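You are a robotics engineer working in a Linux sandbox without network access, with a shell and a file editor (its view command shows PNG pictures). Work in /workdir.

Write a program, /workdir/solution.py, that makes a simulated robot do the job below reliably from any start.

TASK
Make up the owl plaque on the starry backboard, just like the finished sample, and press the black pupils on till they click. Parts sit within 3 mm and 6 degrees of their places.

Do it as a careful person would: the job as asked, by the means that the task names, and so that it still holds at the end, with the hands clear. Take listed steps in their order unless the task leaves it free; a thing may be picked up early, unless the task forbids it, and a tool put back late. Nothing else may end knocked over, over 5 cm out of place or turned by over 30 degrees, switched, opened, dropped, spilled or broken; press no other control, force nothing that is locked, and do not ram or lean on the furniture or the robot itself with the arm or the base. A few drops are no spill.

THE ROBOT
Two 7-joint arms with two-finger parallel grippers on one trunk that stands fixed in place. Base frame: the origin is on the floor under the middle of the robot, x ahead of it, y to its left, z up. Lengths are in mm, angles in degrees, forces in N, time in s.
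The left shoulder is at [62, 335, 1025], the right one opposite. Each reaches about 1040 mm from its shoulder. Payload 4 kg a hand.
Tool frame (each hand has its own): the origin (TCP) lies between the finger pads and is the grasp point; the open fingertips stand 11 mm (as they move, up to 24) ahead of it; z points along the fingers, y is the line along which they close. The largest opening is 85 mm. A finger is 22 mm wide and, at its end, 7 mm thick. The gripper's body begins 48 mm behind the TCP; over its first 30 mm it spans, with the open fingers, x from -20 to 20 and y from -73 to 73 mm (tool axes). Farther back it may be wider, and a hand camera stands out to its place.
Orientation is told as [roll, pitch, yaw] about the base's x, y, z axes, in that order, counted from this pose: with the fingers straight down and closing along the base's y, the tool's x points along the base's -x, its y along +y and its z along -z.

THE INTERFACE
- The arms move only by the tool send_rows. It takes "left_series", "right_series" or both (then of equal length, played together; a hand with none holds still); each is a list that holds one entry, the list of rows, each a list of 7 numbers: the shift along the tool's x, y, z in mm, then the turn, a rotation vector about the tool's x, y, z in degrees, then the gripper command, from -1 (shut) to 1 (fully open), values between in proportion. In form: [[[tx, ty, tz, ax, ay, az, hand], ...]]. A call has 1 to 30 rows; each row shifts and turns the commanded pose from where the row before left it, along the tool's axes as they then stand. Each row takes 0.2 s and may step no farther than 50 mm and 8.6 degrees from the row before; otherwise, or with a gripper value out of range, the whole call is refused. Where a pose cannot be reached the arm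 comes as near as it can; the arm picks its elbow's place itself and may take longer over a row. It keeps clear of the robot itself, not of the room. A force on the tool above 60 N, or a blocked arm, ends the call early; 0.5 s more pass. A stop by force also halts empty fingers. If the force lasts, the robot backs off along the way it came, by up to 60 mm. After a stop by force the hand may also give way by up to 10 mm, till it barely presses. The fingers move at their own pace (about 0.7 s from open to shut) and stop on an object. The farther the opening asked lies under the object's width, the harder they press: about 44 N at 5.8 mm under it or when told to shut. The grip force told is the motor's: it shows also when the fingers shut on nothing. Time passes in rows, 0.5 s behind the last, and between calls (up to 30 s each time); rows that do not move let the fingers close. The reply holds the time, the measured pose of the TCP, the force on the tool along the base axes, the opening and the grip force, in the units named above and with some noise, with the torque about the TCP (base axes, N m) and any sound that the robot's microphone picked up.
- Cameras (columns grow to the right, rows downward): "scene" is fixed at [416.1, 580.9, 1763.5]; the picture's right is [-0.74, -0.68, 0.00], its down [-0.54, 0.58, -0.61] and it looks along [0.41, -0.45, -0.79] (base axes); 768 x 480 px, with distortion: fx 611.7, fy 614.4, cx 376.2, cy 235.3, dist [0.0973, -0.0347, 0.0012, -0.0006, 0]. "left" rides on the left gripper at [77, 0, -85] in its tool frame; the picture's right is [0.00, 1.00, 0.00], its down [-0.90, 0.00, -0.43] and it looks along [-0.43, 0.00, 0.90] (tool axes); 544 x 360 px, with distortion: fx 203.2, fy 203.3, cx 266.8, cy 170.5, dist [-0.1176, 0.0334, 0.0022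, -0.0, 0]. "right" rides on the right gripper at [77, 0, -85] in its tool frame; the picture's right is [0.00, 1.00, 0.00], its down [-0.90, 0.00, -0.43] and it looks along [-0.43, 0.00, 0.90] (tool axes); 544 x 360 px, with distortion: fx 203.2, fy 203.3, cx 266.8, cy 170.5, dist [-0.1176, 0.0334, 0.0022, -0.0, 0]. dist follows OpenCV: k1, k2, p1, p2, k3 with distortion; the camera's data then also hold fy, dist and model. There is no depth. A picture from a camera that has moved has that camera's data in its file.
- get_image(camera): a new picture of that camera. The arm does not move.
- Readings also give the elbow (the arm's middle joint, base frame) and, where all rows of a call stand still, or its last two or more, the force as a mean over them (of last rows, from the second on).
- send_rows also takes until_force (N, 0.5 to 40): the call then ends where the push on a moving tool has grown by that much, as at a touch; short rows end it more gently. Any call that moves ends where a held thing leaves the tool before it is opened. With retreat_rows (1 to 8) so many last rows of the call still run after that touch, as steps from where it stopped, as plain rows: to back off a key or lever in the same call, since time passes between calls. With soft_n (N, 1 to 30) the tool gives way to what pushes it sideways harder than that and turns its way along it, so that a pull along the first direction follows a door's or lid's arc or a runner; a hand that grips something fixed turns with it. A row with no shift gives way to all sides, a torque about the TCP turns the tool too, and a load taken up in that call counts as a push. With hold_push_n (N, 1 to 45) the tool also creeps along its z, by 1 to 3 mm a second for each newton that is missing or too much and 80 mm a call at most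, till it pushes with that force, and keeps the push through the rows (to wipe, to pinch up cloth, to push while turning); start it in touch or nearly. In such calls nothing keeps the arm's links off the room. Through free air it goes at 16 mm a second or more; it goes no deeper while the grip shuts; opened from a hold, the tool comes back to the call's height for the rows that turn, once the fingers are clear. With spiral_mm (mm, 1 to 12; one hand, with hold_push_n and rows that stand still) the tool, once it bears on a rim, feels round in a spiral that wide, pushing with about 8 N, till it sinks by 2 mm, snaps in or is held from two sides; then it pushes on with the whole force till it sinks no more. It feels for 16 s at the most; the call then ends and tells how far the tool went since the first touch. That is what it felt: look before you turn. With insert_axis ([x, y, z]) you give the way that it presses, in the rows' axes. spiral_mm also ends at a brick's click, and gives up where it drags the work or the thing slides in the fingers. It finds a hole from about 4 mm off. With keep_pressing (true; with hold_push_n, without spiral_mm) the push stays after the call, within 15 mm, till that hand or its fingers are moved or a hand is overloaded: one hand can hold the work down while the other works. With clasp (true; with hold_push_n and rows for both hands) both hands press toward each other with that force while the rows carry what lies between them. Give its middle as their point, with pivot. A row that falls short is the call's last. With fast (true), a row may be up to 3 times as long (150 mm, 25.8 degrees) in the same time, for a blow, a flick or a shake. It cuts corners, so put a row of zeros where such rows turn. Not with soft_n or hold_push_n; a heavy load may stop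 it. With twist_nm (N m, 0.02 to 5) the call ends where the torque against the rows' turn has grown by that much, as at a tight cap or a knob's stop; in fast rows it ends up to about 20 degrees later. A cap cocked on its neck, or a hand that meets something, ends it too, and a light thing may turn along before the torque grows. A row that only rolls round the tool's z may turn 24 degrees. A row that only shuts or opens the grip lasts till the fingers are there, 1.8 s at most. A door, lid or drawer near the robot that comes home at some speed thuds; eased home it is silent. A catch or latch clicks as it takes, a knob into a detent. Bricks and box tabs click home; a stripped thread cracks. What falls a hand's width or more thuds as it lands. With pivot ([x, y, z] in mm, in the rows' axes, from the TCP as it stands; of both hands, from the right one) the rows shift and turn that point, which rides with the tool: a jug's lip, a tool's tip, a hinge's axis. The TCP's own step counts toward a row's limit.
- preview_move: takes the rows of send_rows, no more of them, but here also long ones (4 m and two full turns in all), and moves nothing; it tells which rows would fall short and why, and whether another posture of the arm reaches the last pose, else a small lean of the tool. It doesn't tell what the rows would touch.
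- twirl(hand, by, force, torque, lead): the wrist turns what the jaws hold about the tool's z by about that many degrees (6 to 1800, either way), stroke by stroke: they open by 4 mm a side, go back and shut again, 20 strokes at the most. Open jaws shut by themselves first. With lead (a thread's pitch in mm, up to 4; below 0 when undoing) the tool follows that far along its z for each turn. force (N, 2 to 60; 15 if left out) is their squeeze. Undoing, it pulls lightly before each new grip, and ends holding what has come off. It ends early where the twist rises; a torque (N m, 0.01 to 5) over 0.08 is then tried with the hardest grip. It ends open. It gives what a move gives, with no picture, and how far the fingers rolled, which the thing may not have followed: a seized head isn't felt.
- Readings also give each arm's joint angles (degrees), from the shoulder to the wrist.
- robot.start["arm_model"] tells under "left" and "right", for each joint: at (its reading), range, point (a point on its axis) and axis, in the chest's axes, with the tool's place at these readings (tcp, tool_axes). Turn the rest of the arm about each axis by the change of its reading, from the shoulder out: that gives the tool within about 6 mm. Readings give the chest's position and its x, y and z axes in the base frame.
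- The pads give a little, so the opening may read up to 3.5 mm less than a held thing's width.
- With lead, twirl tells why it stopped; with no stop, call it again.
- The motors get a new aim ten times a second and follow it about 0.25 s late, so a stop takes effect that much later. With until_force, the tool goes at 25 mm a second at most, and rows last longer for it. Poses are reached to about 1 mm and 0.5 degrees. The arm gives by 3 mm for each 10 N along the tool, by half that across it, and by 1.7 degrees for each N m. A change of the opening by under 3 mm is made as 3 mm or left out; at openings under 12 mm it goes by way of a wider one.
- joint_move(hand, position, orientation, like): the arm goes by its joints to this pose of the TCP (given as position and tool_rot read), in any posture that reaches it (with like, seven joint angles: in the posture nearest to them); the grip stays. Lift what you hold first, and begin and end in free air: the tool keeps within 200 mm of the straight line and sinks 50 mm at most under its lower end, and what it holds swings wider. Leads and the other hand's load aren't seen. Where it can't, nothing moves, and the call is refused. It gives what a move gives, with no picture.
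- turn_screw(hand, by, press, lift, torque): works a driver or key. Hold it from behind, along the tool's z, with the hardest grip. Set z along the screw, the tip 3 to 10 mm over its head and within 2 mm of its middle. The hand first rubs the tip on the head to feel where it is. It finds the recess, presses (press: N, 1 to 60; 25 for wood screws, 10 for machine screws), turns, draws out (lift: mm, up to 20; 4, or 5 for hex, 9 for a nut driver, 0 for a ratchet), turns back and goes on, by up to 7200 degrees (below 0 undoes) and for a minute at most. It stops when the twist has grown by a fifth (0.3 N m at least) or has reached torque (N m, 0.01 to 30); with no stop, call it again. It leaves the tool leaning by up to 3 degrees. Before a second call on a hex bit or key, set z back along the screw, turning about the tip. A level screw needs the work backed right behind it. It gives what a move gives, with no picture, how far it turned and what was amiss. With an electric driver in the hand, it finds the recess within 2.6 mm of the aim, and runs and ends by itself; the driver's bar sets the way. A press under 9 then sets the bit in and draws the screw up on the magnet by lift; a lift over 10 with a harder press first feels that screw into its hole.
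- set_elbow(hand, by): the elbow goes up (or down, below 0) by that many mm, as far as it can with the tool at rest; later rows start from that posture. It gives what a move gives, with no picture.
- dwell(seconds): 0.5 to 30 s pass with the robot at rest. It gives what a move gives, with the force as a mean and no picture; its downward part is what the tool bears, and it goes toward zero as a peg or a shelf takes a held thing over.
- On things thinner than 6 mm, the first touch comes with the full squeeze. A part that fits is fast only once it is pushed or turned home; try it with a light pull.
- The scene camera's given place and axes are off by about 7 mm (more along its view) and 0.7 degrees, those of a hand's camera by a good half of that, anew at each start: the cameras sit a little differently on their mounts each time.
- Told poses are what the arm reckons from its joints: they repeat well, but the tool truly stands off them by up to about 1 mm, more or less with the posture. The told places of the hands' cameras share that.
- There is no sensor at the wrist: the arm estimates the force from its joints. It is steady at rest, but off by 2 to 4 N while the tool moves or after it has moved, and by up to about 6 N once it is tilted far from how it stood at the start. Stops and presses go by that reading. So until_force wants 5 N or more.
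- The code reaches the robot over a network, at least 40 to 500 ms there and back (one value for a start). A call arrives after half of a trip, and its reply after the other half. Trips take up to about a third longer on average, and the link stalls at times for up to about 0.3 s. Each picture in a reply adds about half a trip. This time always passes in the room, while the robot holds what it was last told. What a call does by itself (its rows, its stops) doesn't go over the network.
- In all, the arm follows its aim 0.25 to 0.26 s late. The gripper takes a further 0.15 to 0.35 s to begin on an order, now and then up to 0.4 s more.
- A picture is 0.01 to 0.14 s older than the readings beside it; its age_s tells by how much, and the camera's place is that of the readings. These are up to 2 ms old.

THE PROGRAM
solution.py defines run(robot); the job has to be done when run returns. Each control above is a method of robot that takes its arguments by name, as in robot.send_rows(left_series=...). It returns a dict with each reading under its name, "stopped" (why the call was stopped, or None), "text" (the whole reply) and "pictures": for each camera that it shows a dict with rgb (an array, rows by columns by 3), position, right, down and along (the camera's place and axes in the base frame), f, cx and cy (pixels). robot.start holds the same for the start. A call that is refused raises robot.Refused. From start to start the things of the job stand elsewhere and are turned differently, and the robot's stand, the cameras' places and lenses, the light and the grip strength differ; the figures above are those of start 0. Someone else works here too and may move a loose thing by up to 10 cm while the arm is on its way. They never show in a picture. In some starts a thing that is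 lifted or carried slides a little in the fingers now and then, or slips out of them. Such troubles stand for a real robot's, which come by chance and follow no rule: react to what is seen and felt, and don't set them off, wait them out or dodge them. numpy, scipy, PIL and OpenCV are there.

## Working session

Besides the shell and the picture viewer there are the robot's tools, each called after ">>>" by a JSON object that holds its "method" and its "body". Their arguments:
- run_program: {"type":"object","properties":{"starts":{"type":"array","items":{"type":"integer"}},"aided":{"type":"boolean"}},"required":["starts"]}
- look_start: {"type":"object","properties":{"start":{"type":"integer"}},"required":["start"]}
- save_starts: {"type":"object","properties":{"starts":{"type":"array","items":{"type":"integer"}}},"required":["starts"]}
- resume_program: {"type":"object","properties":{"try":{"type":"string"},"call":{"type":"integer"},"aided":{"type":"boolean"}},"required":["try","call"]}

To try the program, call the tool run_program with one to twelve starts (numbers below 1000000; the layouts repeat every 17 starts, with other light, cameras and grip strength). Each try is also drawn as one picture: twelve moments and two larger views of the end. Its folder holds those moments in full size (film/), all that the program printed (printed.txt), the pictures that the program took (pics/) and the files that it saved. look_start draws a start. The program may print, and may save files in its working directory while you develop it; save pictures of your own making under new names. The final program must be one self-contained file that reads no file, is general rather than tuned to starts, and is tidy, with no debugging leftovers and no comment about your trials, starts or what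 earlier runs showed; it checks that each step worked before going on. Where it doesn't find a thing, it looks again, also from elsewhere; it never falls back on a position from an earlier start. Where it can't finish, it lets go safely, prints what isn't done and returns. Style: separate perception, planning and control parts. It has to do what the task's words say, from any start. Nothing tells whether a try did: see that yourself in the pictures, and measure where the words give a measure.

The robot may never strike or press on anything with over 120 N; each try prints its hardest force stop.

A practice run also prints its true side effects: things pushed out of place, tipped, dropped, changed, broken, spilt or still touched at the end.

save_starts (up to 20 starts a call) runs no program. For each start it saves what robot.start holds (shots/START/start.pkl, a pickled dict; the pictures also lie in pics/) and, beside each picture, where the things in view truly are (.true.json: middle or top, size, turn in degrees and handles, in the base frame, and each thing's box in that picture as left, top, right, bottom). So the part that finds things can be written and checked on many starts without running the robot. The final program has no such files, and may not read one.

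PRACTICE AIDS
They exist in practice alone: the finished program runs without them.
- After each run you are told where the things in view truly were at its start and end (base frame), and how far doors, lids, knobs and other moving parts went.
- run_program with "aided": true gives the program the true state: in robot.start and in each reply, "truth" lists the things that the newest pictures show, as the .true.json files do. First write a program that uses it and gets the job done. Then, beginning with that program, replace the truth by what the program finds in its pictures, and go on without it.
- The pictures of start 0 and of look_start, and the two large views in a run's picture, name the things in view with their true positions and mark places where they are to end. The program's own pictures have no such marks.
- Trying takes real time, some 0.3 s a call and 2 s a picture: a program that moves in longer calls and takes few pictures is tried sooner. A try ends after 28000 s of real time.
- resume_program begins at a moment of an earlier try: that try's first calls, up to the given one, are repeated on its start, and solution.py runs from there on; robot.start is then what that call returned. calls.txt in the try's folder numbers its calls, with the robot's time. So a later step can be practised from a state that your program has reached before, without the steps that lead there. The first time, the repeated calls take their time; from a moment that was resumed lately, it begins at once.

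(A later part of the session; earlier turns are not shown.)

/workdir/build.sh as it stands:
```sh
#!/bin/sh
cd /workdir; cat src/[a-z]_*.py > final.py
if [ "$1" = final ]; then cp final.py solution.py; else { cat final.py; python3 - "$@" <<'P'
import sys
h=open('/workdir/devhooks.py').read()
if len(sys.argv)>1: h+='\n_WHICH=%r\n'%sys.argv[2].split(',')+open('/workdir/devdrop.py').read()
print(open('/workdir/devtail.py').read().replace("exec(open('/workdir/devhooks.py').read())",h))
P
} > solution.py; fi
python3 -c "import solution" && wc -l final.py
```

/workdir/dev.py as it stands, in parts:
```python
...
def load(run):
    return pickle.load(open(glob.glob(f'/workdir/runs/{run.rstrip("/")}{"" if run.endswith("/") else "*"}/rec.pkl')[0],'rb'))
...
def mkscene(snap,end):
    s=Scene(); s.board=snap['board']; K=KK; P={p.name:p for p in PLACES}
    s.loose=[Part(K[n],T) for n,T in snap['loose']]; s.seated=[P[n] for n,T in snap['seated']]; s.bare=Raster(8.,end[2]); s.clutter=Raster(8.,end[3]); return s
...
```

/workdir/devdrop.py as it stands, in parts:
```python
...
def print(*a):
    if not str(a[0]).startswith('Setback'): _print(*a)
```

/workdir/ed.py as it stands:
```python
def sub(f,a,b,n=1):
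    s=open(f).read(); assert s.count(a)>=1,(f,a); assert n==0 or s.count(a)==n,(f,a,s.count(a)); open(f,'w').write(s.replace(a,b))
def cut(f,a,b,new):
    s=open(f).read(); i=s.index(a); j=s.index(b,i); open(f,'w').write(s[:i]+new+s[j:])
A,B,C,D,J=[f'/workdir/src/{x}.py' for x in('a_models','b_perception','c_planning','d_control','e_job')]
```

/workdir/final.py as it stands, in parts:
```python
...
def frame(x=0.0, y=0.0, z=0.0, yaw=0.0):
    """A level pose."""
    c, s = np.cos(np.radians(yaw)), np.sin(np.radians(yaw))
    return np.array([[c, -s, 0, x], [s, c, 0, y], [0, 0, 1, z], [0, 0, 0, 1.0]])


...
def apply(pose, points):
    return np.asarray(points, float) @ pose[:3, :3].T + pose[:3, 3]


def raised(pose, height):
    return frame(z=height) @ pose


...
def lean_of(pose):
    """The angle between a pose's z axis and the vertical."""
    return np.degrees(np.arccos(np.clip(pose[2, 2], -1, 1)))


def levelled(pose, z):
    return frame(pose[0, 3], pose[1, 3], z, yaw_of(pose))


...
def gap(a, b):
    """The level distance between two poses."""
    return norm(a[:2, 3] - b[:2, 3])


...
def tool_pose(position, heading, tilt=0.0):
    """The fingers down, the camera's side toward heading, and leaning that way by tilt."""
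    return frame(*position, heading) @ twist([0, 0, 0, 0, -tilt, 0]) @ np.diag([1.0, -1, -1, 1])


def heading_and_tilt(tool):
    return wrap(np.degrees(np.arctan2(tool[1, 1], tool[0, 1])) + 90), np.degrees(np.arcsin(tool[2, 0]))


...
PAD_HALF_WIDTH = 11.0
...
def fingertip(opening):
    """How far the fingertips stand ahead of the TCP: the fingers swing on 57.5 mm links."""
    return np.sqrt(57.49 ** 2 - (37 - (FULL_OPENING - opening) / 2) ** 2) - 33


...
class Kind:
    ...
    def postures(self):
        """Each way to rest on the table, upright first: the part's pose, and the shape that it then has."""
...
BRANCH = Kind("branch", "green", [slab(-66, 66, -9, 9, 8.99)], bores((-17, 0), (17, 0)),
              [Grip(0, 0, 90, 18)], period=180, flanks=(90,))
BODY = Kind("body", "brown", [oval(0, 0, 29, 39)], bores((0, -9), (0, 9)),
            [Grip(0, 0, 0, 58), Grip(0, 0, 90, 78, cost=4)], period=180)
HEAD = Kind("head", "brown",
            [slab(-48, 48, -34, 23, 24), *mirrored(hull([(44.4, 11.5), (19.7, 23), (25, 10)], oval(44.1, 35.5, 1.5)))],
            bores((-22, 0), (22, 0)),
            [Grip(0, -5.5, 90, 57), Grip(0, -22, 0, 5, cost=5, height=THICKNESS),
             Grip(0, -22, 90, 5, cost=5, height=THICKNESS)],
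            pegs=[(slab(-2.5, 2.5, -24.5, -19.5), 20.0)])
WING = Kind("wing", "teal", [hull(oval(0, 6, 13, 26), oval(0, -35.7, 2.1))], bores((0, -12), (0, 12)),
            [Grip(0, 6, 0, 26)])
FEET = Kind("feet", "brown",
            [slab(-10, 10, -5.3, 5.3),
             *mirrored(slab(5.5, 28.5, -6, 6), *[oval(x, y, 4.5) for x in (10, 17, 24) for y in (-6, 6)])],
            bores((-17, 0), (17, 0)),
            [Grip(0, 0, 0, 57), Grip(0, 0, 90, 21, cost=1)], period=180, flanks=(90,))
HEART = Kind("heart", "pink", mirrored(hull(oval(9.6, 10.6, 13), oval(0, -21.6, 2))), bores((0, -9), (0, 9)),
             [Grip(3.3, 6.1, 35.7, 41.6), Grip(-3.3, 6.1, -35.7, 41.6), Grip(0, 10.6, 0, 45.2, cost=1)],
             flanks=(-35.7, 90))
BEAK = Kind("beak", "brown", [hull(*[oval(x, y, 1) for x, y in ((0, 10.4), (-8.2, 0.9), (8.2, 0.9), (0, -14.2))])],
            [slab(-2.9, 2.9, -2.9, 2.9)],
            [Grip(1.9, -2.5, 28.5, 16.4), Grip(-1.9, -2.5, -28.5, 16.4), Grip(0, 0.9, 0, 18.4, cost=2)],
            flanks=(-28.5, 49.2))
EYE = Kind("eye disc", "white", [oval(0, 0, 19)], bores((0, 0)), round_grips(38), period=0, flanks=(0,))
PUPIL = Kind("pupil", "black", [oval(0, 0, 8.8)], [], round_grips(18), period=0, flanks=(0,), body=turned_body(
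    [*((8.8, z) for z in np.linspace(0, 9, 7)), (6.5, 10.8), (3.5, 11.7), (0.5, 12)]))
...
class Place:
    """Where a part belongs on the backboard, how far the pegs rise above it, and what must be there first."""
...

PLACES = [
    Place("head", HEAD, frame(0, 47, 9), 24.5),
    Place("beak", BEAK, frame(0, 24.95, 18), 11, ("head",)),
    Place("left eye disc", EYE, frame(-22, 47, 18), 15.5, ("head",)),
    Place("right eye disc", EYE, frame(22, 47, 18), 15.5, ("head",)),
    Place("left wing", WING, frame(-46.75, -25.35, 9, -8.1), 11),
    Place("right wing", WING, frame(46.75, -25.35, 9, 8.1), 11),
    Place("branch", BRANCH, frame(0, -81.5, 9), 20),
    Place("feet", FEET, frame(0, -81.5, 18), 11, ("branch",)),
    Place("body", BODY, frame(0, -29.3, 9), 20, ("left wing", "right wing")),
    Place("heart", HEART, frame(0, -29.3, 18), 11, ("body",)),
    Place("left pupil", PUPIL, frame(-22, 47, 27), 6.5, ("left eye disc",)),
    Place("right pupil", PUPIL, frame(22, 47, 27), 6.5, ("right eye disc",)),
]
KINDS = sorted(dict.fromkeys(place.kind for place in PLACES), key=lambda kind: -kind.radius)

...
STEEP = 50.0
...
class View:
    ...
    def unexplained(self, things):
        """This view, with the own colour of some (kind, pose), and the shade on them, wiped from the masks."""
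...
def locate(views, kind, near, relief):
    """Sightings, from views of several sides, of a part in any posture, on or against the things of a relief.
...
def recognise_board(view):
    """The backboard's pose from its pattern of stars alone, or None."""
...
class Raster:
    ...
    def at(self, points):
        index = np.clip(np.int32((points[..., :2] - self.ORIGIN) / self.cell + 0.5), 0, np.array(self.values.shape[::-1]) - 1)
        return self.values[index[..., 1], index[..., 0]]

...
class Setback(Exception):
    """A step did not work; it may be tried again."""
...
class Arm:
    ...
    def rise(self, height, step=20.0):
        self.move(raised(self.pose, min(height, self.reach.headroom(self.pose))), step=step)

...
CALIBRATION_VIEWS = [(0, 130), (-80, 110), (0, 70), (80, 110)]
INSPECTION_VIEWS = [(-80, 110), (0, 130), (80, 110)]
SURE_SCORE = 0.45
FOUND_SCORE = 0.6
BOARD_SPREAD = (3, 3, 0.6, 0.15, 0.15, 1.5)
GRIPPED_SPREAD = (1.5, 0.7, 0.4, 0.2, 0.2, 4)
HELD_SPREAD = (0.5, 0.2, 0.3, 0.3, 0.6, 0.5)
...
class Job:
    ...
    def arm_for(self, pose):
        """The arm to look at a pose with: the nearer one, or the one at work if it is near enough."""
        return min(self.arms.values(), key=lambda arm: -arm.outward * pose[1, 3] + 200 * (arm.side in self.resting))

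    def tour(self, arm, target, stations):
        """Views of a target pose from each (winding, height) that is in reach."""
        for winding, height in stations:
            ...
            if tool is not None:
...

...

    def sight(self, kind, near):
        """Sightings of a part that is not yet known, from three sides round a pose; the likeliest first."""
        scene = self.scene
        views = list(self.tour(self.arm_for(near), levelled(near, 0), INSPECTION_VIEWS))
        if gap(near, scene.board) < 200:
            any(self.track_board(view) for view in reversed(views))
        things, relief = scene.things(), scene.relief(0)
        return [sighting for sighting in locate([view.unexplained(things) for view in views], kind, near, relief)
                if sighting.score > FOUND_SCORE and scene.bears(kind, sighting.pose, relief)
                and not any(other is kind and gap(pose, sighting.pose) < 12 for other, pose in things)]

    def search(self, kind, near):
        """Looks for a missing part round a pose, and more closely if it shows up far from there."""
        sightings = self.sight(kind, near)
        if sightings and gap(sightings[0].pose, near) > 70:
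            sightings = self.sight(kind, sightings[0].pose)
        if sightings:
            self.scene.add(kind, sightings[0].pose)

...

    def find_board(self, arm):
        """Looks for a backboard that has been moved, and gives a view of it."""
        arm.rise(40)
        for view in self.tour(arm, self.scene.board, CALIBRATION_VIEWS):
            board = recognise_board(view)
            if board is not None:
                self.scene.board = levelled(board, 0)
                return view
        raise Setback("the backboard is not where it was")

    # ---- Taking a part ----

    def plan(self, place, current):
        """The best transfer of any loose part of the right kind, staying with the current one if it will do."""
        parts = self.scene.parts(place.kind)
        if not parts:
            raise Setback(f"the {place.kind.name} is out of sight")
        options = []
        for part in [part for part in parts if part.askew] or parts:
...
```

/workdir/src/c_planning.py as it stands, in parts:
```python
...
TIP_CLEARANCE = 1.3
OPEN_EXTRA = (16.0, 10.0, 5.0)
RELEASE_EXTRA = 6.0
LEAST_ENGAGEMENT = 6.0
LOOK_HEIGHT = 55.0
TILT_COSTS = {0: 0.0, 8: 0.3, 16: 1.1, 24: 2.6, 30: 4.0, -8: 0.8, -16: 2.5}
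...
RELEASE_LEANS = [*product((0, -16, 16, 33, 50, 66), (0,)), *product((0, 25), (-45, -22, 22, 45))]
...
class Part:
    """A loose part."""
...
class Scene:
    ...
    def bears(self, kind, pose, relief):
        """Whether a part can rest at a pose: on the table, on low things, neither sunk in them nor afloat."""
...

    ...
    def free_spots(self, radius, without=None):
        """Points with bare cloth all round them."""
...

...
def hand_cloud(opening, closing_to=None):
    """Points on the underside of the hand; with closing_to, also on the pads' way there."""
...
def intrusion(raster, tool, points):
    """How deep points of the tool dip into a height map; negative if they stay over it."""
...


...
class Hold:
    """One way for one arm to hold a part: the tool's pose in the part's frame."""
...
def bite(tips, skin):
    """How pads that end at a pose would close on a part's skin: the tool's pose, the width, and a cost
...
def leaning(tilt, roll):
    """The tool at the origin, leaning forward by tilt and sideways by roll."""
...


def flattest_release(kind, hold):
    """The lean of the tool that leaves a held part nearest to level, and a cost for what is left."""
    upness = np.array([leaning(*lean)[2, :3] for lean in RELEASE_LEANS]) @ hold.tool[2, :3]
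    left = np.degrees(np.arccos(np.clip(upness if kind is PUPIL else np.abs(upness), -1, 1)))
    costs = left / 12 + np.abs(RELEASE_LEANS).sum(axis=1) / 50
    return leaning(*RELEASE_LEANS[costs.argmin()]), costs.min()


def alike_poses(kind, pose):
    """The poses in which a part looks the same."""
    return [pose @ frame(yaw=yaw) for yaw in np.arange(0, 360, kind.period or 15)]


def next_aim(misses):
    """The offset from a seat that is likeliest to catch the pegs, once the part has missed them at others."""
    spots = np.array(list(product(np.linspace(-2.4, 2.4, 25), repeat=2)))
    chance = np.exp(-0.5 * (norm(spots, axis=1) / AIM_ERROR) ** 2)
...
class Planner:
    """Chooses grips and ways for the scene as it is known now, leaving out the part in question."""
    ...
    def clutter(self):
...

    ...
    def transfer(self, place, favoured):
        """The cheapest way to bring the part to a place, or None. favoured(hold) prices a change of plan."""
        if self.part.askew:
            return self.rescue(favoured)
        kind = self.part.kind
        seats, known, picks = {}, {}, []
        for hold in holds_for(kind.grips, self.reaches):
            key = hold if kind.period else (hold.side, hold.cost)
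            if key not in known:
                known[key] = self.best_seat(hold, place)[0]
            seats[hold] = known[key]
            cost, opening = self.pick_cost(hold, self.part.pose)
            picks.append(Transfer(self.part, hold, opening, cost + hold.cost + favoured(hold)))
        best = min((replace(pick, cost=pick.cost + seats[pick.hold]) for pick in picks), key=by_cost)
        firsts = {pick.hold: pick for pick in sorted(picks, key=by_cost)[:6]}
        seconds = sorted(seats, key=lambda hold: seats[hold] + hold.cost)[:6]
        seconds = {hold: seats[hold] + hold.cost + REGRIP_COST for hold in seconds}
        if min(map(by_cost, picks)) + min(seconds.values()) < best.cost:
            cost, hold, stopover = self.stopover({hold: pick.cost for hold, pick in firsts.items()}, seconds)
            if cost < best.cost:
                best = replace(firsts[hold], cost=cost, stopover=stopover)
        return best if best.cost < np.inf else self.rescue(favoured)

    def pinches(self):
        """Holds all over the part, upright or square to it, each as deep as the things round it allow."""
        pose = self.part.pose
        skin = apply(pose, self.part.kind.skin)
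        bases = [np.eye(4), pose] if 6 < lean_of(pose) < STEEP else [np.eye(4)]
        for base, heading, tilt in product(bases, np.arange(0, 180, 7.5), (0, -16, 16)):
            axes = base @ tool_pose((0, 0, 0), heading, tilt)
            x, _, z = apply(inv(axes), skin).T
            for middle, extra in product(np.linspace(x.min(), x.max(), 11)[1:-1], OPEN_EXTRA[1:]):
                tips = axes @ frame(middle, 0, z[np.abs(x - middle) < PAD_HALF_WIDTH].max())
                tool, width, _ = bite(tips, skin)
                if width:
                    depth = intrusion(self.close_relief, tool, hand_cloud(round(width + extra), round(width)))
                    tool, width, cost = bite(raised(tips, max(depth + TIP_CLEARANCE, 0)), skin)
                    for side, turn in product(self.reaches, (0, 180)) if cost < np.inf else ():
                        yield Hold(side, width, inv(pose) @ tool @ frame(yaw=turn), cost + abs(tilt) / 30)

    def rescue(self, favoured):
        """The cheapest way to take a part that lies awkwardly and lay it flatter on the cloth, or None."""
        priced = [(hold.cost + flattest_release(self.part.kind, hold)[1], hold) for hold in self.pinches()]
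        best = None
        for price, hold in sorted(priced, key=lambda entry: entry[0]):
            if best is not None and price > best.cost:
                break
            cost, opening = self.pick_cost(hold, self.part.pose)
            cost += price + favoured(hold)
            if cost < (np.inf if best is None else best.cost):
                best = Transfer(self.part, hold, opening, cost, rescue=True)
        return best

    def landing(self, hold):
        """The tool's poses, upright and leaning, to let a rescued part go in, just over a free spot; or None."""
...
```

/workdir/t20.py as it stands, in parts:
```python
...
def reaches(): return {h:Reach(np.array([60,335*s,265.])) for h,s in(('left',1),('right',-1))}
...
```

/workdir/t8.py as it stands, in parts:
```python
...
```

```bash
cd /workdir && cp -r src src_v4 && python3 - <<'P'
from ed import *
cut(A,'PLACES = [','KINDS = sorted','''PLACES = [
    Place("left wing", WING, frame(-46.75, -25.35, 9, -8.1), 11),
    Place("right wing", WING, frame(46.75, -25.35, 9, 8.1), 11),
    Place("branch", BRANCH, frame(0, -81.5, 9), 20),
    Place("head", HEAD, frame(0, 47, 9), 24.5),
    Place("body", BODY, frame(0, -29.3, 9), 20, ("left wing", "right wing")),
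    Place("feet", FEET, frame(0, -81.5, 18), 11, ("branch",)),
    Place("heart", HEART, frame(0, -29.3, 18), 11, ("body",)),
    Place("beak", BEAK, frame(0, 24.95, 18), 11, ("head", "body")),
    Place("left eye disc", EYE, frame(-22, 47, 18), 15.5, ("head", "beak")),
    Place("right eye disc", EYE, frame(22, 47, 18), 15.5, ("head", "beak")),
    Place("left pupil", PUPIL, frame(-22, 47, 27), 6.5, ("left eye disc",)),
    Place("right pupil", PUPIL, frame(22, 47, 27), 6.5, ("right eye disc",)),
]
''')
sub(C,'''        return best if best.cost < np.inf else self.rescue(favoured)
''','''        if best.cost < np.inf:
            return best
        return self.rescue(favoured) if min(seconds.values()) < np.inf else None
''')
cut(C,'def flattest_release','def alike_poses','''def flattest_release(kind, hold):
    """The lean of the tool that leaves a held part nearest to level, and a cost for what is left.

    A part that stays steep has to rest on the cloth when it is let go, or it may fall back on its flank.
    """
    upness = np.array([leaning(*lean)[2, :3] for lean in RELEASE_LEANS]) @ hold.tool[2, :3]
    left = np.degrees(np.arccos(np.clip(upness if kind is PUPIL else np.abs(upness), -1, 1)))
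    costs = left / 12 + np.abs(RELEASE_LEANS).sum(axis=1) / 50
    lean, cost = leaning(*RELEASE_LEANS[costs.argmin()]), costs.min()
    if left[costs.argmin()] > 30:
        fingers = apply(lean, hand_cloud(round(hold.width + RELEASE_EXTRA)))
        cost += max(apply(lean @ inv(hold.tool), kind.skin)[:, 2].min() - fingers[:, 2].min(), 0) / 2
    return lean, cost


''')
cut(C,'    def pinches(self):','    def rescue(self','''    def pinches(self):
        """Holds all over the part, upright or square to it, shallow or as deep as the things round it allow."""
        pose = self.part.pose
        skin = apply(pose, self.part.kind.skin)
        bases = [np.eye(4), pose] if 6 < lean_of(pose) < STEEP else [np.eye(4)]
        depths = (np.inf, SHALLOW_PINCH) if lean_of(pose) > STEEP else (np.inf,)
        for base, heading, tilt in product(bases, np.arange(0, 180, 7.5), (0, -16, 16)):
            axes = base @ tool_pose((0, 0, 0), heading, tilt)
            x, _, z = apply(inv(axes), skin).T
            for middle, depth, extra in product(np.linspace(x.min(), x.max(), 11)[1:-1], depths, OPEN_EXTRA[1:]):
                between_pads = z[np.abs(x - middle) < PAD_HALF_WIDTH]
                tips = axes @ frame(middle, 0, min(between_pads.max(), between_pads.min() + depth))
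                tool, width, _ = bite(tips, skin)
                if width:
                    blocked = intrusion(self.close_relief, tool, hand_cloud(round(width + extra), round(width)))
                    tool, width, cost = bite(raised(tips, max(blocked + TIP_CLEARANCE, 0)), skin)
                    for side, turn in product(self.reaches, (0, 180)) if cost < np.inf else ():
                        yield Hold(side, width, inv(pose) @ tool @ frame(yaw=turn), cost + abs(tilt) / 30)

''')
sub(C,'LEAST_ENGAGEMENT = 6.0\n','SHALLOW_PINCH = 6.5\nLEAST_ENGAGEMENT = 6.0\n')

cut(J,'    def sight(self, kind, near):','    def search(self','''    def sight(self, kind, near):
        """Sightings of a part that is not yet known, from three sides round a pose; the likeliest first."""
        scene = self.scene
        views = list(self.tour(self.arm_for(near), levelled(near, 0), INSPECTION_VIEWS))
        if gap(near, scene.board) < 200 and not any(map(self.track_board, reversed(views))):
            any(map(self.refind_board, views))
        things, relief = scene.things(), scene.relief(0)
        return [sighting for sighting in locate([view.unexplained(things) for view in views], kind, near, relief)
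                if sighting.score > (AMID_CLUTTER_SCORE if scene.clutter.at(sighting.pose[:3, 3]) else FOUND_SCORE)
                and scene.bears(kind, sighting.pose, relief)
                and not any(other is kind and gap(pose, sighting.pose) < 12 for other, pose in things)]

''')
cut(J,'    def find_board(self, arm):','    # ---- Taking a part','''    def refind_board(self, view):
        """Updates the backboard's pose from a view, wherever it has gone. Tells whether the view shows it."""
        board = recognise_board(view)
        if board is not None:
            self.scene.board = levelled(board, 0)
        return board is not None

    def find_board(self, arm):
        """Looks for a backboard that has been moved, and gives a view of it."""
        arm.rise(40)
        for view in self.tour(arm, self.scene.board, CALIBRATION_VIEWS):
            if self.refind_board(view):
                return view
        raise Setback("the backboard is not where it was")

''')
sub(J,'FOUND_SCORE = 0.6\n','FOUND_SCORE = 0.6\nAMID_CLUTTER_SCORE = 0.88\n')
P
cat t20.py; cat mock.py | head -120
```

```text
from dev import *
import sys,re
def searches(R):
    out=[];cur=[]
    for i,r in enumerate(R):
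        if r[0]=='shot' and ('search' in r[3]['by'] or 'sight' in r[3]['by']): cur.append(r)
        if r[0]=='note' and r[1].startswith('LOCATE'):
            m=re.match(r'LOCATE (.*) near (\[.*?\])',r[1]); 
            if cur: out.append((i,KK[m[1]],frame(*eval(m[2])),cur))
            cur=[]
    return out
def reaches(): return {h:Reach(np.array([60,335*s,265.])) for h,s in(('left',1),('right',-1))}
if __name__=='__main__':
  for run in sys.argv[1:]:
    R=load(run+'/'); seen=set()
    for i,k,near,shots in searches(R):
        sc=mkscene(shots[-1][3]['scene'],R[-1]); tr=[(*x['centre'][:2],x['centre'][2]-760,x['tilt']) for s in shots for x in s[3]['truth'] or [] if k.name in x['name'] and 'sample' not in x['name'] and gap(frame(*x['centre']),near)<200]
        tr=sorted(set(tuple(map(int,t)) for t in tr)); key=(k.name,tuple(tr),int(near[0,3]//20),int(near[1,3]//20))
        if key in seen: continue
        seen.add(key); t0=time.time()
        views=[mkview(s) for s in shots]; things,rel=sc.things(),sc.relief(0)
        S=locate([v.unexplained(things) for v in views],k,near,rel)
        ok=[s for s in S if s.score>.6 and sc.bears(k,s.pose,rel) and not any(o is k and gap(p,s.pose)<12 for o,p in things)]
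        f=lambda s:(*np.round(apply(s.pose,k.skin).mean(0)).astype(int).tolist(),round(lean_of(s.pose)),round(float(s.score),2))
        t1=time.time(); msg=''
        if ok:
            sc.add(k,ok[0].pose); p=sc.loose[-1]
            if p.askew:
                t=Planner(sc,reaches(),p).rescue(lambda h:0)
                if t is None: msg='NO WAY'
                else:
                    T=p.pose@t.hold.tool; rl=flattest_release(k,t.hold); L=Planner(sc,reaches(),p).landing(t.hold)
                    msg='%s w%.0f o%.0f hold %.1f cost %.1f ht %s left %.0f land %s'%(t.hold.side[0],t.hold.width,t.opening,t.hold.cost,t.cost,np.round(heading_and_tilt(T)),lean_of(rl[0]@inv(t.hold.tool)),L and ft(L[1]))
        print(run[4:],i,k.name,'true',tr,'->',[f(s) for s in ok[:2]] or ['rej',*[f(s) for s in S[:1]]],'%.0fs %.0fs'%(t1-t0,time.time()-t1),msg)
"""A crude stand-in for the robot, only to exercise the program's logic."""
import sys,pickle,glob,json,time,os
src=open('/workdir/solution.py').read(); G={'__name__':'sol'}
import types; M=types.ModuleType('sol'); sys.modules['sol']=M; exec(compile(src,'solution.py','exec'),M.__dict__); globals().update({k:v for k,v in M.__dict__.items() if not k.startswith('__')})
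COL={'backboard':(45,70,140),'branch':(85,140,65),'body':(165,105,70),'head':(150,95,62),'wing':(45,150,145),'feet':(220,100,35),'beak':(220,100,35),'heart':(225,130,150),'eye disc':(235,232,225),'pupil':(25,25,30)}
class Mock:
    class Refused(Exception): pass
    def __init__(s,start,events=''):
        s.start=st=pickle.load(open(f'/workdir/shots/{start}/start.pkl','rb')); s.t=0; s.rng=np.random.default_rng(start); s.events=events.split(',')
        T={}
        for f in glob.glob(f'/workdir/shots/{start}/pics/*.true.json'):
            d=json.load(open(f)); d=d if isinstance(d,list) else d.get('things',list(d.values())[0])
            for x in d: T[(x['name'],tuple(x['centre']))]=x
        s.parts=[]
        for (n,c),x in T.items():
            if 'sample' in n or 'bag' in n or 'gift' in n: continue
            for k in KINDS+[BOARD]:
                if k.name in n: s.parts.append([k,frame(c[0],c[1],0,x['yaw'])])
        s.board=[p for p in s.parts if p[0] is BOARD][0]; s.tool={}; s.mount={}; s.open={}; s.held={}; s.carried=0; s.snapped=[]
        for h in('left','right'):
            a=Arm(s,h); s.tool[h]=a.pose; s.mount[h]=a.mount; s.open[h]=85.; s.held[h]=None
        s.reach={h:Arm(s,h).reach for h in s.tool}; s.npick=0
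    def reply(s,stopped=None,**k):
        r=dict(stopped=stopped,t=round(s.t,1),text='',**k)
        for h,T in s.tool.items():
            r[h+'_position']=list(T[:3,3]+[0,0,760]); r[h+'_tool_rot']=list(Rotation.from_matrix(T[:3,:3]*[-1,1,-1]).as_euler('xyz',degrees=True)); r[h+'_grip_width']=s.open[h]
            r[h+'_joint angles']=[1]*6+[s.reach[h].winding(T)*(-1 if h=='left' else 1)]; r[h+'_wrist_force']=[0,0,0]
        return r
    def relief(s,skip,pegs=True):
        sc=Scene(); sc.loose=[Part(k if pegs else Kind(k.name,k.colour,k.pieces,body=k.body),p[1]) for p in s.parts for k in [p[0]] if p is not skip]; return sc.relief(0)
    def floor(s,p,T):
        for pl in PLACES:
            if pl.kind is p[0] and gap(s.board[1]@pl.pose,T)<1.2: return pl.pose[2,3],True
        return s.relief(p).at(apply(T,p[0].footprint)).max(),False
    def drop(s,h,tumble=False):
        p=s.held[h][0]; s.held[h]=None; z,seat=s.floor(p,p[1]); T=levelled(p[1],z)
        if z>0 and not seat:
            from scipy.optimize import linprog
            f=p[0].footprint; hh=s.relief(p).at(apply(T,f)); r=linprog([1,0,0],-np.c_[np.ones(len(f)),f[:,:2]],-hh,bounds=[(0,None),(-.6,.6),(-.6,.6)]).x
            T=levelled(T,r[0])@twist([0,0,0,np.degrees(np.arctan(r[2])),-np.degrees(np.arctan(r[1])),0])
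        p[1]=T
        if tumble: print('  MOCK drop',p[0].name,np.round(T[:3,3],1),round(yaw_of(T)),'lean %.0f'%lean_of(T))
    def send_rows(s,until_force=None,**k):
        h='left' if 'left_series' in k else 'right'; rows=k[h+'_series'][0]; heard=None; assert len(rows)<=30
        for r in rows:
            assert norm(r[:3])<=50 and norm(r[3:6])<=8.6,r
            s.t+=.2; T=s.tool[h]@twist(r[:6]); want=(r[6]+1)*42.5
            if s.held[h] and want>s.open[h]: s.drop(h)
            if not s.held[h]:
                was,s.open[h]=s.open[h],want
                if want<1:
                    for p in s.parts:
                        if p[0] is BOARD: continue
                        c=apply(inv(T)@p[1],np.vstack([np.vstack([p[0].footprint,p[0].edges[0]*[1,1,0]])+[0,0,z] for z in(3,6,9)])); c=c[(abs(c[:,0])<11)&(abs(c[:,1])<was/2+1)&(c[:,2]<fingertip(was)+1)&(c[:,2]>-10)]
                        if len(c)>3:
                            p[1]=T@frame(y=-(c[:,1].max()+c[:,1].min())/2)@inv(T)@p[1]; s.open[h]=np.ptp(c[:,1]); s.held[h]=(p,inv(T)@p[1]); s.npick+=1; s.carried=0; break
            if s.held[h]:
                p,H=s.held[h]; P=T@H; s.carried+=gap(T,s.tool[h]); ev=lambda n:f'{n}{s.npick}' in s.events and not s.events.remove(f'{n}{s.npick}')
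                if s.carried>60 and ev('slip') or gap(P,s.board[1])<75 and ev('onboard'):
                    p[1]=P@frame(yaw=25); s.drop(h,True); s.open[h]=0; s.tool[h]=T; return s.reply('the held thing left the tool')
                if s.carried>60 and ev('slide'): H=twist([2.5,0,1,0,3,0])@H; s.held[h]=(p,H); P=T@H; print('  MOCK slide',p[0].name)
                if until_force:
                    z,seat=s.floor(p,P)
                    if P[2,3]<z:
                        s.tool[h]=raised(T,z-P[2,3]); p[1]=s.tool[h]@H
                        if seat and p[0] is PUPIL and until_force>12 and id(p) not in s.snapped and not 'nosnap' in s.events: s.snapped.append(id(p)); heard='snap'
                        return s.reply('force',heard=heard)
                p[1]=P
            elif until_force:
                d=intrusion(s.relief(None),T,hand_cloud(s.open[h]))
                if d>0: s.tool[h]=raised(T,d); return s.reply('force',heard='snap' if until_force>12 else None)
            s.tool[h]=T
        return s.reply()
    def get_image(s,camera):
        h=camera; p=dict(s.start['pictures'][h]); C=s.tool[h]@s.mount[h]; v=View(p,s.tool[h],s.mount[h],s.open[h]); Z=3
        im=np.zeros((360*Z,544*Z,3),np.uint8); im[:]=(90,60,40)
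        def poly(P,c,convex=False):
            if (apply(inv(C),P)[:,2]<5).any(): return
            uv=v.project(P); uv=hull(uv) if convex else uv; cv2.fillPoly(im,[np.int32(((uv+.5)*Z-.5)*16)],tuple(map(float,c)),cv2.LINE_8,4)
        for x in range(380,1100,30):
            for y in range(-750,750,30): poly(at_height(slab(x,x+30,y,y+30)[::4],0) if 0 else np.array([[x,y,0],[x+30,y,0],[x+30,y+30,0],[x,y+30,0]],float),(205,185,75))
        def dense(o): c=np.vstack([o,o[:1]]); return np.vstack([np.linspace(a,b,1+int(norm(b-a)/5),endpoint=False) for a,b in zip(c,c[1:])])
        for k,T in sorted(s.parts,key=lambda p:p[1][2,3]):
            c=np.array(COL[k.name])
            for o in k.solids: poly(apply(T,o),c*.6,True)
            if k.body is not None: continue
            for o in k.pieces: poly(apply(T,at_height(dense(o),9)),c)
            for o in k.holes: poly(apply(T,at_height(o,9)),c*.35)
            if k is BOARD:
                for x,y,_ in STARS: poly(apply(T,at_height(oval(x,y,1.1,count=12),9)),(250,250,245))
            for o,top in k.pegs: poly(apply(T,np.vstack([at_height(o,9),at_height(o,top)])),(190,150,110),True)
        im=cv2.resize(im,(544,360),interpolation=cv2.INTER_AREA); im[v.shadow_of(hand_solids(s.open[h]),s.tool[h])>0]=(45,45,42)
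        im=np.uint8(np.clip(cv2.GaussianBlur(im,(0,0),.6)+s.rng.normal(0,2,im.shape),0,255))
        p.update(rgb=im,position=C[:3,3]+[0,0,760],right=C[:3,0],down=C[:3,1],along=C[:3,2]); s.n=getattr(s,'n',0)+1
        if f'move{s.npick}' in s.events and s.tool[h][2,3]<100:
            q=min((q for q in s.parts if q[0] is not BOARD),key=lambda q:gap(q[1],s.tool[h]))
            if q[1][2,3]==0 and gap(q[1],s.tool[h])<20: s.events.remove(f'move{s.npick}'); q[1]=frame(45,30)@q[1]; print('  MOCK move',q[0].name)
        if f'board{s.npick}' in s.events:
            s.events.remove(f'board{s.npick}'); D=frame(20,30)@s.board[1]@frame(yaw=10)@inv(s.board[1]); print('  MOCK board')
            for q in s.parts:
                if q is s.board or 8<q[1][2,3]<28 and not any(x and x[0] is q for x in s.held.values()): q[1]=D@q[1]
        return s.reply(pictures={h:p})
if __name__=='__main__':
    os.makedirs('/workdir/runs/mock',exist_ok=True); os.chdir('/workdir/runs/mock')
    m=Mock(int(sys.argv[1]),sys.argv[2] if len(sys.argv)>2 else ''); print(len(m.parts),'things'); M.run(m)
```

```bash
cd /workdir && cat t8.py >/dev/null; python3 - <<'P'
from dev import *
from t20 import reaches
R=load('018_start13/')
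sc=mkscene([r for r in R if r[0]=='shot'][25][3]['scene'],R[-1])
for k in (BEAK,BRANCH,FEET,HEART,EYE,PUPIL):
  for post,shape in k.postures[1:]:
    for yaw in (0,70):
      spot=sc.free_spots(80)[len(sc.free_spots(80))//3]
      p=Part(k,frame(*spot,0,yaw)@post); sc.loose.append(p); t0=time.time()
      t=Planner(sc,reaches(),p).rescue(lambda h:0)
      if t is None: print(k.name,'NO WAY',spot)
      else:
        T=p.pose@t.hold.tool; rl=flattest_release(k,t.hold); L=Planner(sc,reaches(),p).landing(t.hold)
        tipz=apply(T,(0,0,fingertip(t.hold.width)))[2]
        print(k.name,'top %.0f'%apply(p.pose,k.skin)[:,2].max(),'%s w%.0f o%.0f hold %.1f cost %.1f ht %s tip %.1f left %.0f fall %.1f  %.0fs'%(t.hold.side[0],t.hold.width,t.opening,t.hold.cost,t.cost,np.round(heading_and_tilt(T)),tipz,lean_of(rl[0]@inv(t.hold.tool)),apply(L[1]@inv(t.hold.tool),k.skin)[:,2].min() if L else -1,time.time()-t0))
      sc.loose.remove(p)
P
```

```text
beak top 16 r w9 o25 hold 0.3 cost 5.2 ht [-90.   0.] tip 9.9 left 135 fall 1.7  1s
beak top 16 r w10 o26 hold 0.5 cost 5.3 ht [-22.  -0.] tip 9.9 left 135 fall 1.5  1s
beak top 21 r w18 o34 hold 0.5 cost 2.5 ht [  0. -16.] tip 4.3 left 8 fall 7.9  1s
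beak top 21 r w19 o35 hold 0.5 cost 2.7 ht [-105.  -16.] tip 4.3 left 171 fall 7.0  1s
branch top 18 r w9 o25 hold 0.3 cost 5.0 ht [-90.  -0.] tip 11.5 left 135 fall 1.3  1s
branch top 18 r w10 o26 hold 0.5 cost 5.2 ht [-22.  -0.] tip 11.5 left 135 fall 1.3  1s
feet top 21 r w57 o73 hold 0.5 cost 2.5 ht [  0. -16.] tip 4.3 left 8 fall 7.4  2s
feet top 21 r w57 o73 hold 0.5 cost 2.7 ht [-112.  -16.] tip 4.4 left 172 fall 6.2  2s
heart top 42 r w9 o25 hold 0.5 cost 5.1 ht [-90.   0.] tip 35.1 left 135 fall 1.3  1s
heart top 42 r w10 o26 hold 0.7 cost 5.3 ht [-22.   0.] tip 35.1 left 45 fall 1.3  1s
heart top 47 r w45 o61 hold 0.6 cost 2.6 ht [  0. -16.] tip 4.4 left 8 fall 10.3  1s
heart top 47 r w46 o62 hold 0.6 cost 2.7 ht [-112.  -16.] tip 4.3 left 172 fall 9.6  1s
eye disc top 38 r w38 o54 hold 0.6 cost 2.6 ht [  0. -16.] tip 4.3 left 8 fall 9.4  1s
eye disc top 38 r w38 o54 hold 0.6 cost 2.7 ht [-112.  -16.] tip 4.4 left 172 fall 9.3  1s
pupil top 18 r w18 o34 hold 0.5 cost 2.5 ht [  0. -16.] tip 4.3 left 8 fall 5.5  1s
pupil top 18 r w18 o34 hold 0.5 cost 2.8 ht [ 68. -16.] tip 4.3 left 8 fall 5.4  1s
pupil top 12 r w18 o34 hold 0.7 cost 10.2 ht [-38. -16.] tip 4.3 left 98 fall 1.3  1s
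pupil top 12 r w18 o34 hold 0.7 cost 10.2 ht [-38. -16.] tip 4.3 left 98 fall 1.3  1s
```

```bash
cd /workdir && ./build.sh drop pupil,beak,eye,heart
```

```text
2067 final.py
```

>>> {"method": "run_program", "body": {"starts": [4,13,9,7], "aided": true}}

```text
start 4: the program ran to its end; ended at 926 s after 489 calls; force stops 0; side effects: none; picture: runs/019_start4/film.png
truly, at the start (base frame, mm): starry backboard middle [661.0, -5.0, 777.0], turned -92.0 degrees; wooden branch middle [640.0, 308.0, 764.0], turned 67.0 degrees; wooden owl body middle [701.0, 159.0, 764.0], turned -69.0 degrees; wooden owl head middle [717.0, -161.0, 770.0], turned -82.0 degrees; wooden owl wing middle [552.0, 405.0, 764.0], turned 10.0 degrees; wooden owl wing middle [528.0, -226.0, 764.0], turned 1.0 degrees; wooden owl feet middle [586.0, -292.0, 764.0], turned 8.0 degrees; wooden heart middle [602.0, 177.0, 764.0], turned -93.0 degrees; wooden owl beak middle [593.0, -211.0, 764.0], turned 72.0 degrees; wooden eye disc middle [530.0, 131.0, 764.0], turned -147.0 degrees; wooden eye disc middle [608.0, -412.0, 764.0], turned 151.0 degrees; pupil button middle [713.0, 344.0, 766.0], turned 51.0 degrees; pupil button middle [514.0, -75.0, 766.0], turned 88.0 degrees
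truly, at the end (base frame, mm): starry backboard middle [662.0, -5.0, 777.0], turned -93.0 degrees; wooden branch middle [581.0, -1.0, 773.0], turned -93.0 degrees; wooden owl body middle [633.0, -3.0, 773.0], turned -93.0 degrees; wooden owl head middle [709.0, -7.0, 779.0], turned -93.0 degrees; wooden owl wing middle [636.0, 44.0, 773.0], turned -101.0 degrees; wooden owl wing middle [631.0, -50.0, 773.0], turned -85.0 degrees; wooden owl feet middle [580.0, -1.0, 782.0], turned 87.0 degrees; wooden heart middle [633.0, -3.0, 782.0], turned -93.0 degrees; wooden owl beak middle [683.0, -6.0, 782.0], turned -93.0 degrees; wooden eye disc middle [710.0, 15.0, 782.0], turned -123.0 degrees; wooden eye disc middle [708.0, -30.0, 782.0], turned -70.0 degrees; pupil button middle [707.0, -29.0, 794.0], turned 107.0 degrees; pupil button middle [710.0, 15.0, 794.0], turned 99.0 degrees
The owl plaque is complete.
cpu 89 s, sim 926 s, 128 pictures

start 13: the program ran to its end; ended at 1007 s after 471 calls; force stops 0; side effects: none; picture: runs/019_start13/film.png
truly, at the start (base frame, mm): starry backboard middle [540.0, 30.0, 777.0], turned 176.0 degrees; wooden branch middle [640.0, 449.0, 764.0], turned -6.0 degrees; wooden owl body middle [576.0, 279.0, 764.0], turned -3.0 degrees; wooden owl head middle [563.0, -189.0, 770.0], turned -82.0 degrees; wooden owl wing middle [699.0, 67.0, 764.0], turned 53.0 degrees; wooden owl wing middle [674.0, -269.0, 764.0], turned -168.0 degrees; wooden owl feet middle [702.0, -98.0, 764.0], turned -57.0 degrees; wooden heart middle [734.0, -14.0, 764.0], turned 94.0 degrees; wooden owl beak middle [474.0, -164.0, 764.0], turned 172.0 degrees; wooden eye disc middle [512.0, 372.0, 764.0], turned 54.0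 degrees; wooden eye disc middle [593.0, -300.0, 764.0], turned -169.0 degrees; pupil button middle [540.0, 446.0, 766.0], turned -22.0 degrees; pupil button middle [481.0, -308.0, 766.0], turned -163.0 degrees; weighing bowl middle [785.0, -220.0, 783.0], turned -90.0 degrees; finished owl sample middle [775.0, -422.0, 856.0], turned -111.0 degrees; bag of carded green buttons middle [792.0, 235.0, 765.0], turned -76.0 degrees
truly, at the end (base frame, mm): starry backboard middle [542.0, 30.0, 777.0], turned 176.0 degrees; wooden branch middle [547.0, 111.0, 773.0], turned -4.0 degrees; wooden owl body middle [544.0, 59.0, 773.0], turned -4.0 degrees; wooden owl head middle [538.0, -18.0, 779.0], turned 176.0 degrees; wooden owl wing middle [590.0, 55.0, 773.0], turned 171.0 degrees; wooden owl wing middle [496.0, 62.0, 773.0], turned -176.0 degrees; wooden owl feet middle [548.0, 111.0, 782.0], turned -4.0 degrees; wooden heart middle [543.0, 59.0, 782.0], turned 175.0 degrees; wooden owl beak middle [540.0, 7.0, 782.0], turned 177.0 degrees; wooden eye disc middle [517.0, -15.0, 782.0], turned -71.0 degrees; wooden eye disc middle [561.0, -18.0, 782.0], turned -160.0 degrees; pupil button middle [556.0, 15.0, 784.0], turned -83.0 degrees; pupil button middle [481.0, -308.0, 766.0], turned -163.0 degrees
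Not done: left pupil, right pupil.
cpu 104 s, sim 1007 s, 150 pictures

start 9: the program ran to its end; ended at 3921 s after 1666 calls; force stops 0; side effects: none; picture: runs/019_start9/film.png
truly, at the start (base frame, mm): starry backboard middle [713.0, -66.0, 777.0], turned -88.0 degrees; wooden branch middle [606.0, 75.0, 764.0], turned 11.0 degrees; wooden owl body middle [736.0, 102.0, 764.0], turned -168.0 degrees; wooden owl head middle [738.0, -251.0, 770.0], turned -85.0 degrees; wooden owl wing middle [616.0, 316.0, 764.0], turned 62.0 degrees; wooden owl wing middle [632.0, -238.0, 764.0], turned 175.0 degrees; wooden owl feet middle [615.0, -466.0, 764.0], turned 118.0 degrees; wooden heart middle [581.0, 171.0, 764.0], turned 30.0 degrees; wooden owl beak middle [580.0, -235.0, 764.0], turned -33.0 degrees; wooden eye disc middle [653.0, 197.0, 764.0], turned 161.0 degrees; wooden eye disc middle [638.0, -333.0, 764.0], turned -70.0 degrees; pupil button middle [693.0, 271.0, 766.0], turned -64.0 degrees; pupil button middle [760.0, -367.0, 766.0], turned 0.0 degrees; bag of carded green buttons middle [892.0, 135.0, 765.0], turned -76.0 degrees; cream gift card middle [885.0, -10.0, 760.0], turned -76.0 degrees
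truly, at the end (base frame, mm): starry backboard middle [712.0, -72.0, 777.0], turned -89.0 degrees; wooden branch middle [631.0, -74.0, 773.0], turned -89.0 degrees; wooden owl body middle [683.0, -72.0, 773.0], turned -88.0 degrees; wooden owl head middle [760.0, -71.0, 779.0], turned -88.0 degrees; wooden owl wing middle [685.0, -119.0, 773.0], turned -81.0 degrees; wooden owl wing middle [683.0, -25.0, 773.0], turned -97.0 degrees; wooden owl feet middle [631.0, -73.0, 782.0], turned 91.0 degrees; wooden heart middle [683.0, -72.0, 782.0], turned -88.0 degrees; wooden eye disc middle [758.0, -49.0, 782.0], turned 129.0 degrees; wooden eye disc middle [587.0, 58.0, 772.0], turned -110.0 degrees; pupil button middle [693.0, 271.0, 766.0], turned -64.0 degrees; pupil button middle [758.0, -48.0, 794.0], turned 154.0 degrees
Not done: beak, right eye disc, right pupil.
cpu 350 s, sim 3921 s, 444 pictures

start 7: the program ran to its end; ended at 973 s after 476 calls; force stops 0; side effects: none; picture: runs/019_start7/film.png
truly, at the start (base frame, mm): starry backboard middle [519.0, 90.0, 777.0], turned -97.0 degrees; wooden branch middle [556.0, 358.0, 764.0], turned -14.0 degrees; wooden owl body middle [530.0, 254.0, 764.0], turned -84.0 degrees; wooden owl head middle [587.0, -137.0, 770.0], turned -154.0 degrees; wooden owl wing middle [543.0, 454.0, 764.0], turned -2.0 degrees; wooden owl wing middle [437.0, -63.0, 764.0], turned -63.0 degrees; wooden owl feet middle [539.0, -389.0, 764.0], turned -158.0 degrees; wooden heart middle [427.0, 229.0, 764.0], turned 4.0 degrees; wooden owl beak middle [598.0, -280.0, 764.0], turned 117.0 degrees; wooden eye disc middle [672.0, 107.0, 764.0], turned 115.0 degrees; wooden eye disc middle [478.0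, -237.0, 764.0], turned -49.0 degrees; pupil button middle [613.0, 271.0, 766.0], turned 15.0 degrees; pupil button middle [551.0, -258.0, 766.0], turned -145.0 degrees; cream gift card middle [735.0, 140.0, 760.0], turned -76.0 degrees; blue gift card middle [755.0, -5.0, 760.0], turned -99.0 degrees; bag of carded green buttons middle [742.0, 285.0, 765.0], turned -76.0 degrees
truly, at the end (base frame, mm): starry backboard middle [522.0, 87.0, 777.0], turned -97.0 degrees; wooden branch middle [441.0, 96.0, 773.0], turned -97.0 degrees; wooden owl body middle [493.0, 91.0, 773.0], turned -100.0 degrees; wooden owl head middle [570.0, 82.0, 779.0], turned -96.0 degrees; wooden owl wing middle [489.0, 43.0, 773.0], turned -89.0 degrees; wooden owl wing middle [499.0, 137.0, 773.0], turned -105.0 degrees; wooden owl feet middle [441.0, 97.0, 782.0], turned -97.0 degrees; wooden heart middle [493.0, 90.0, 782.0], turned -97.0 degrees; wooden owl beak middle [545.0, 84.0, 782.0], turned -96.0 degrees; wooden eye disc middle [571.0, 103.0, 782.0], turned -105.0 degrees; wooden eye disc middle [566.0, 60.0, 782.0], turned -69.0 degrees; pupil button middle [571.0, 104.0, 794.0], turned -156.0 degrees; pupil button middle [566.0, 60.0, 794.0], turned -117.0 degrees; finished owl sample middle [734.0, -370.0, 856.0], turned -118.0 degrees
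The owl plaque is complete.
cpu 88 s, sim 973 s, 123 pictures
```

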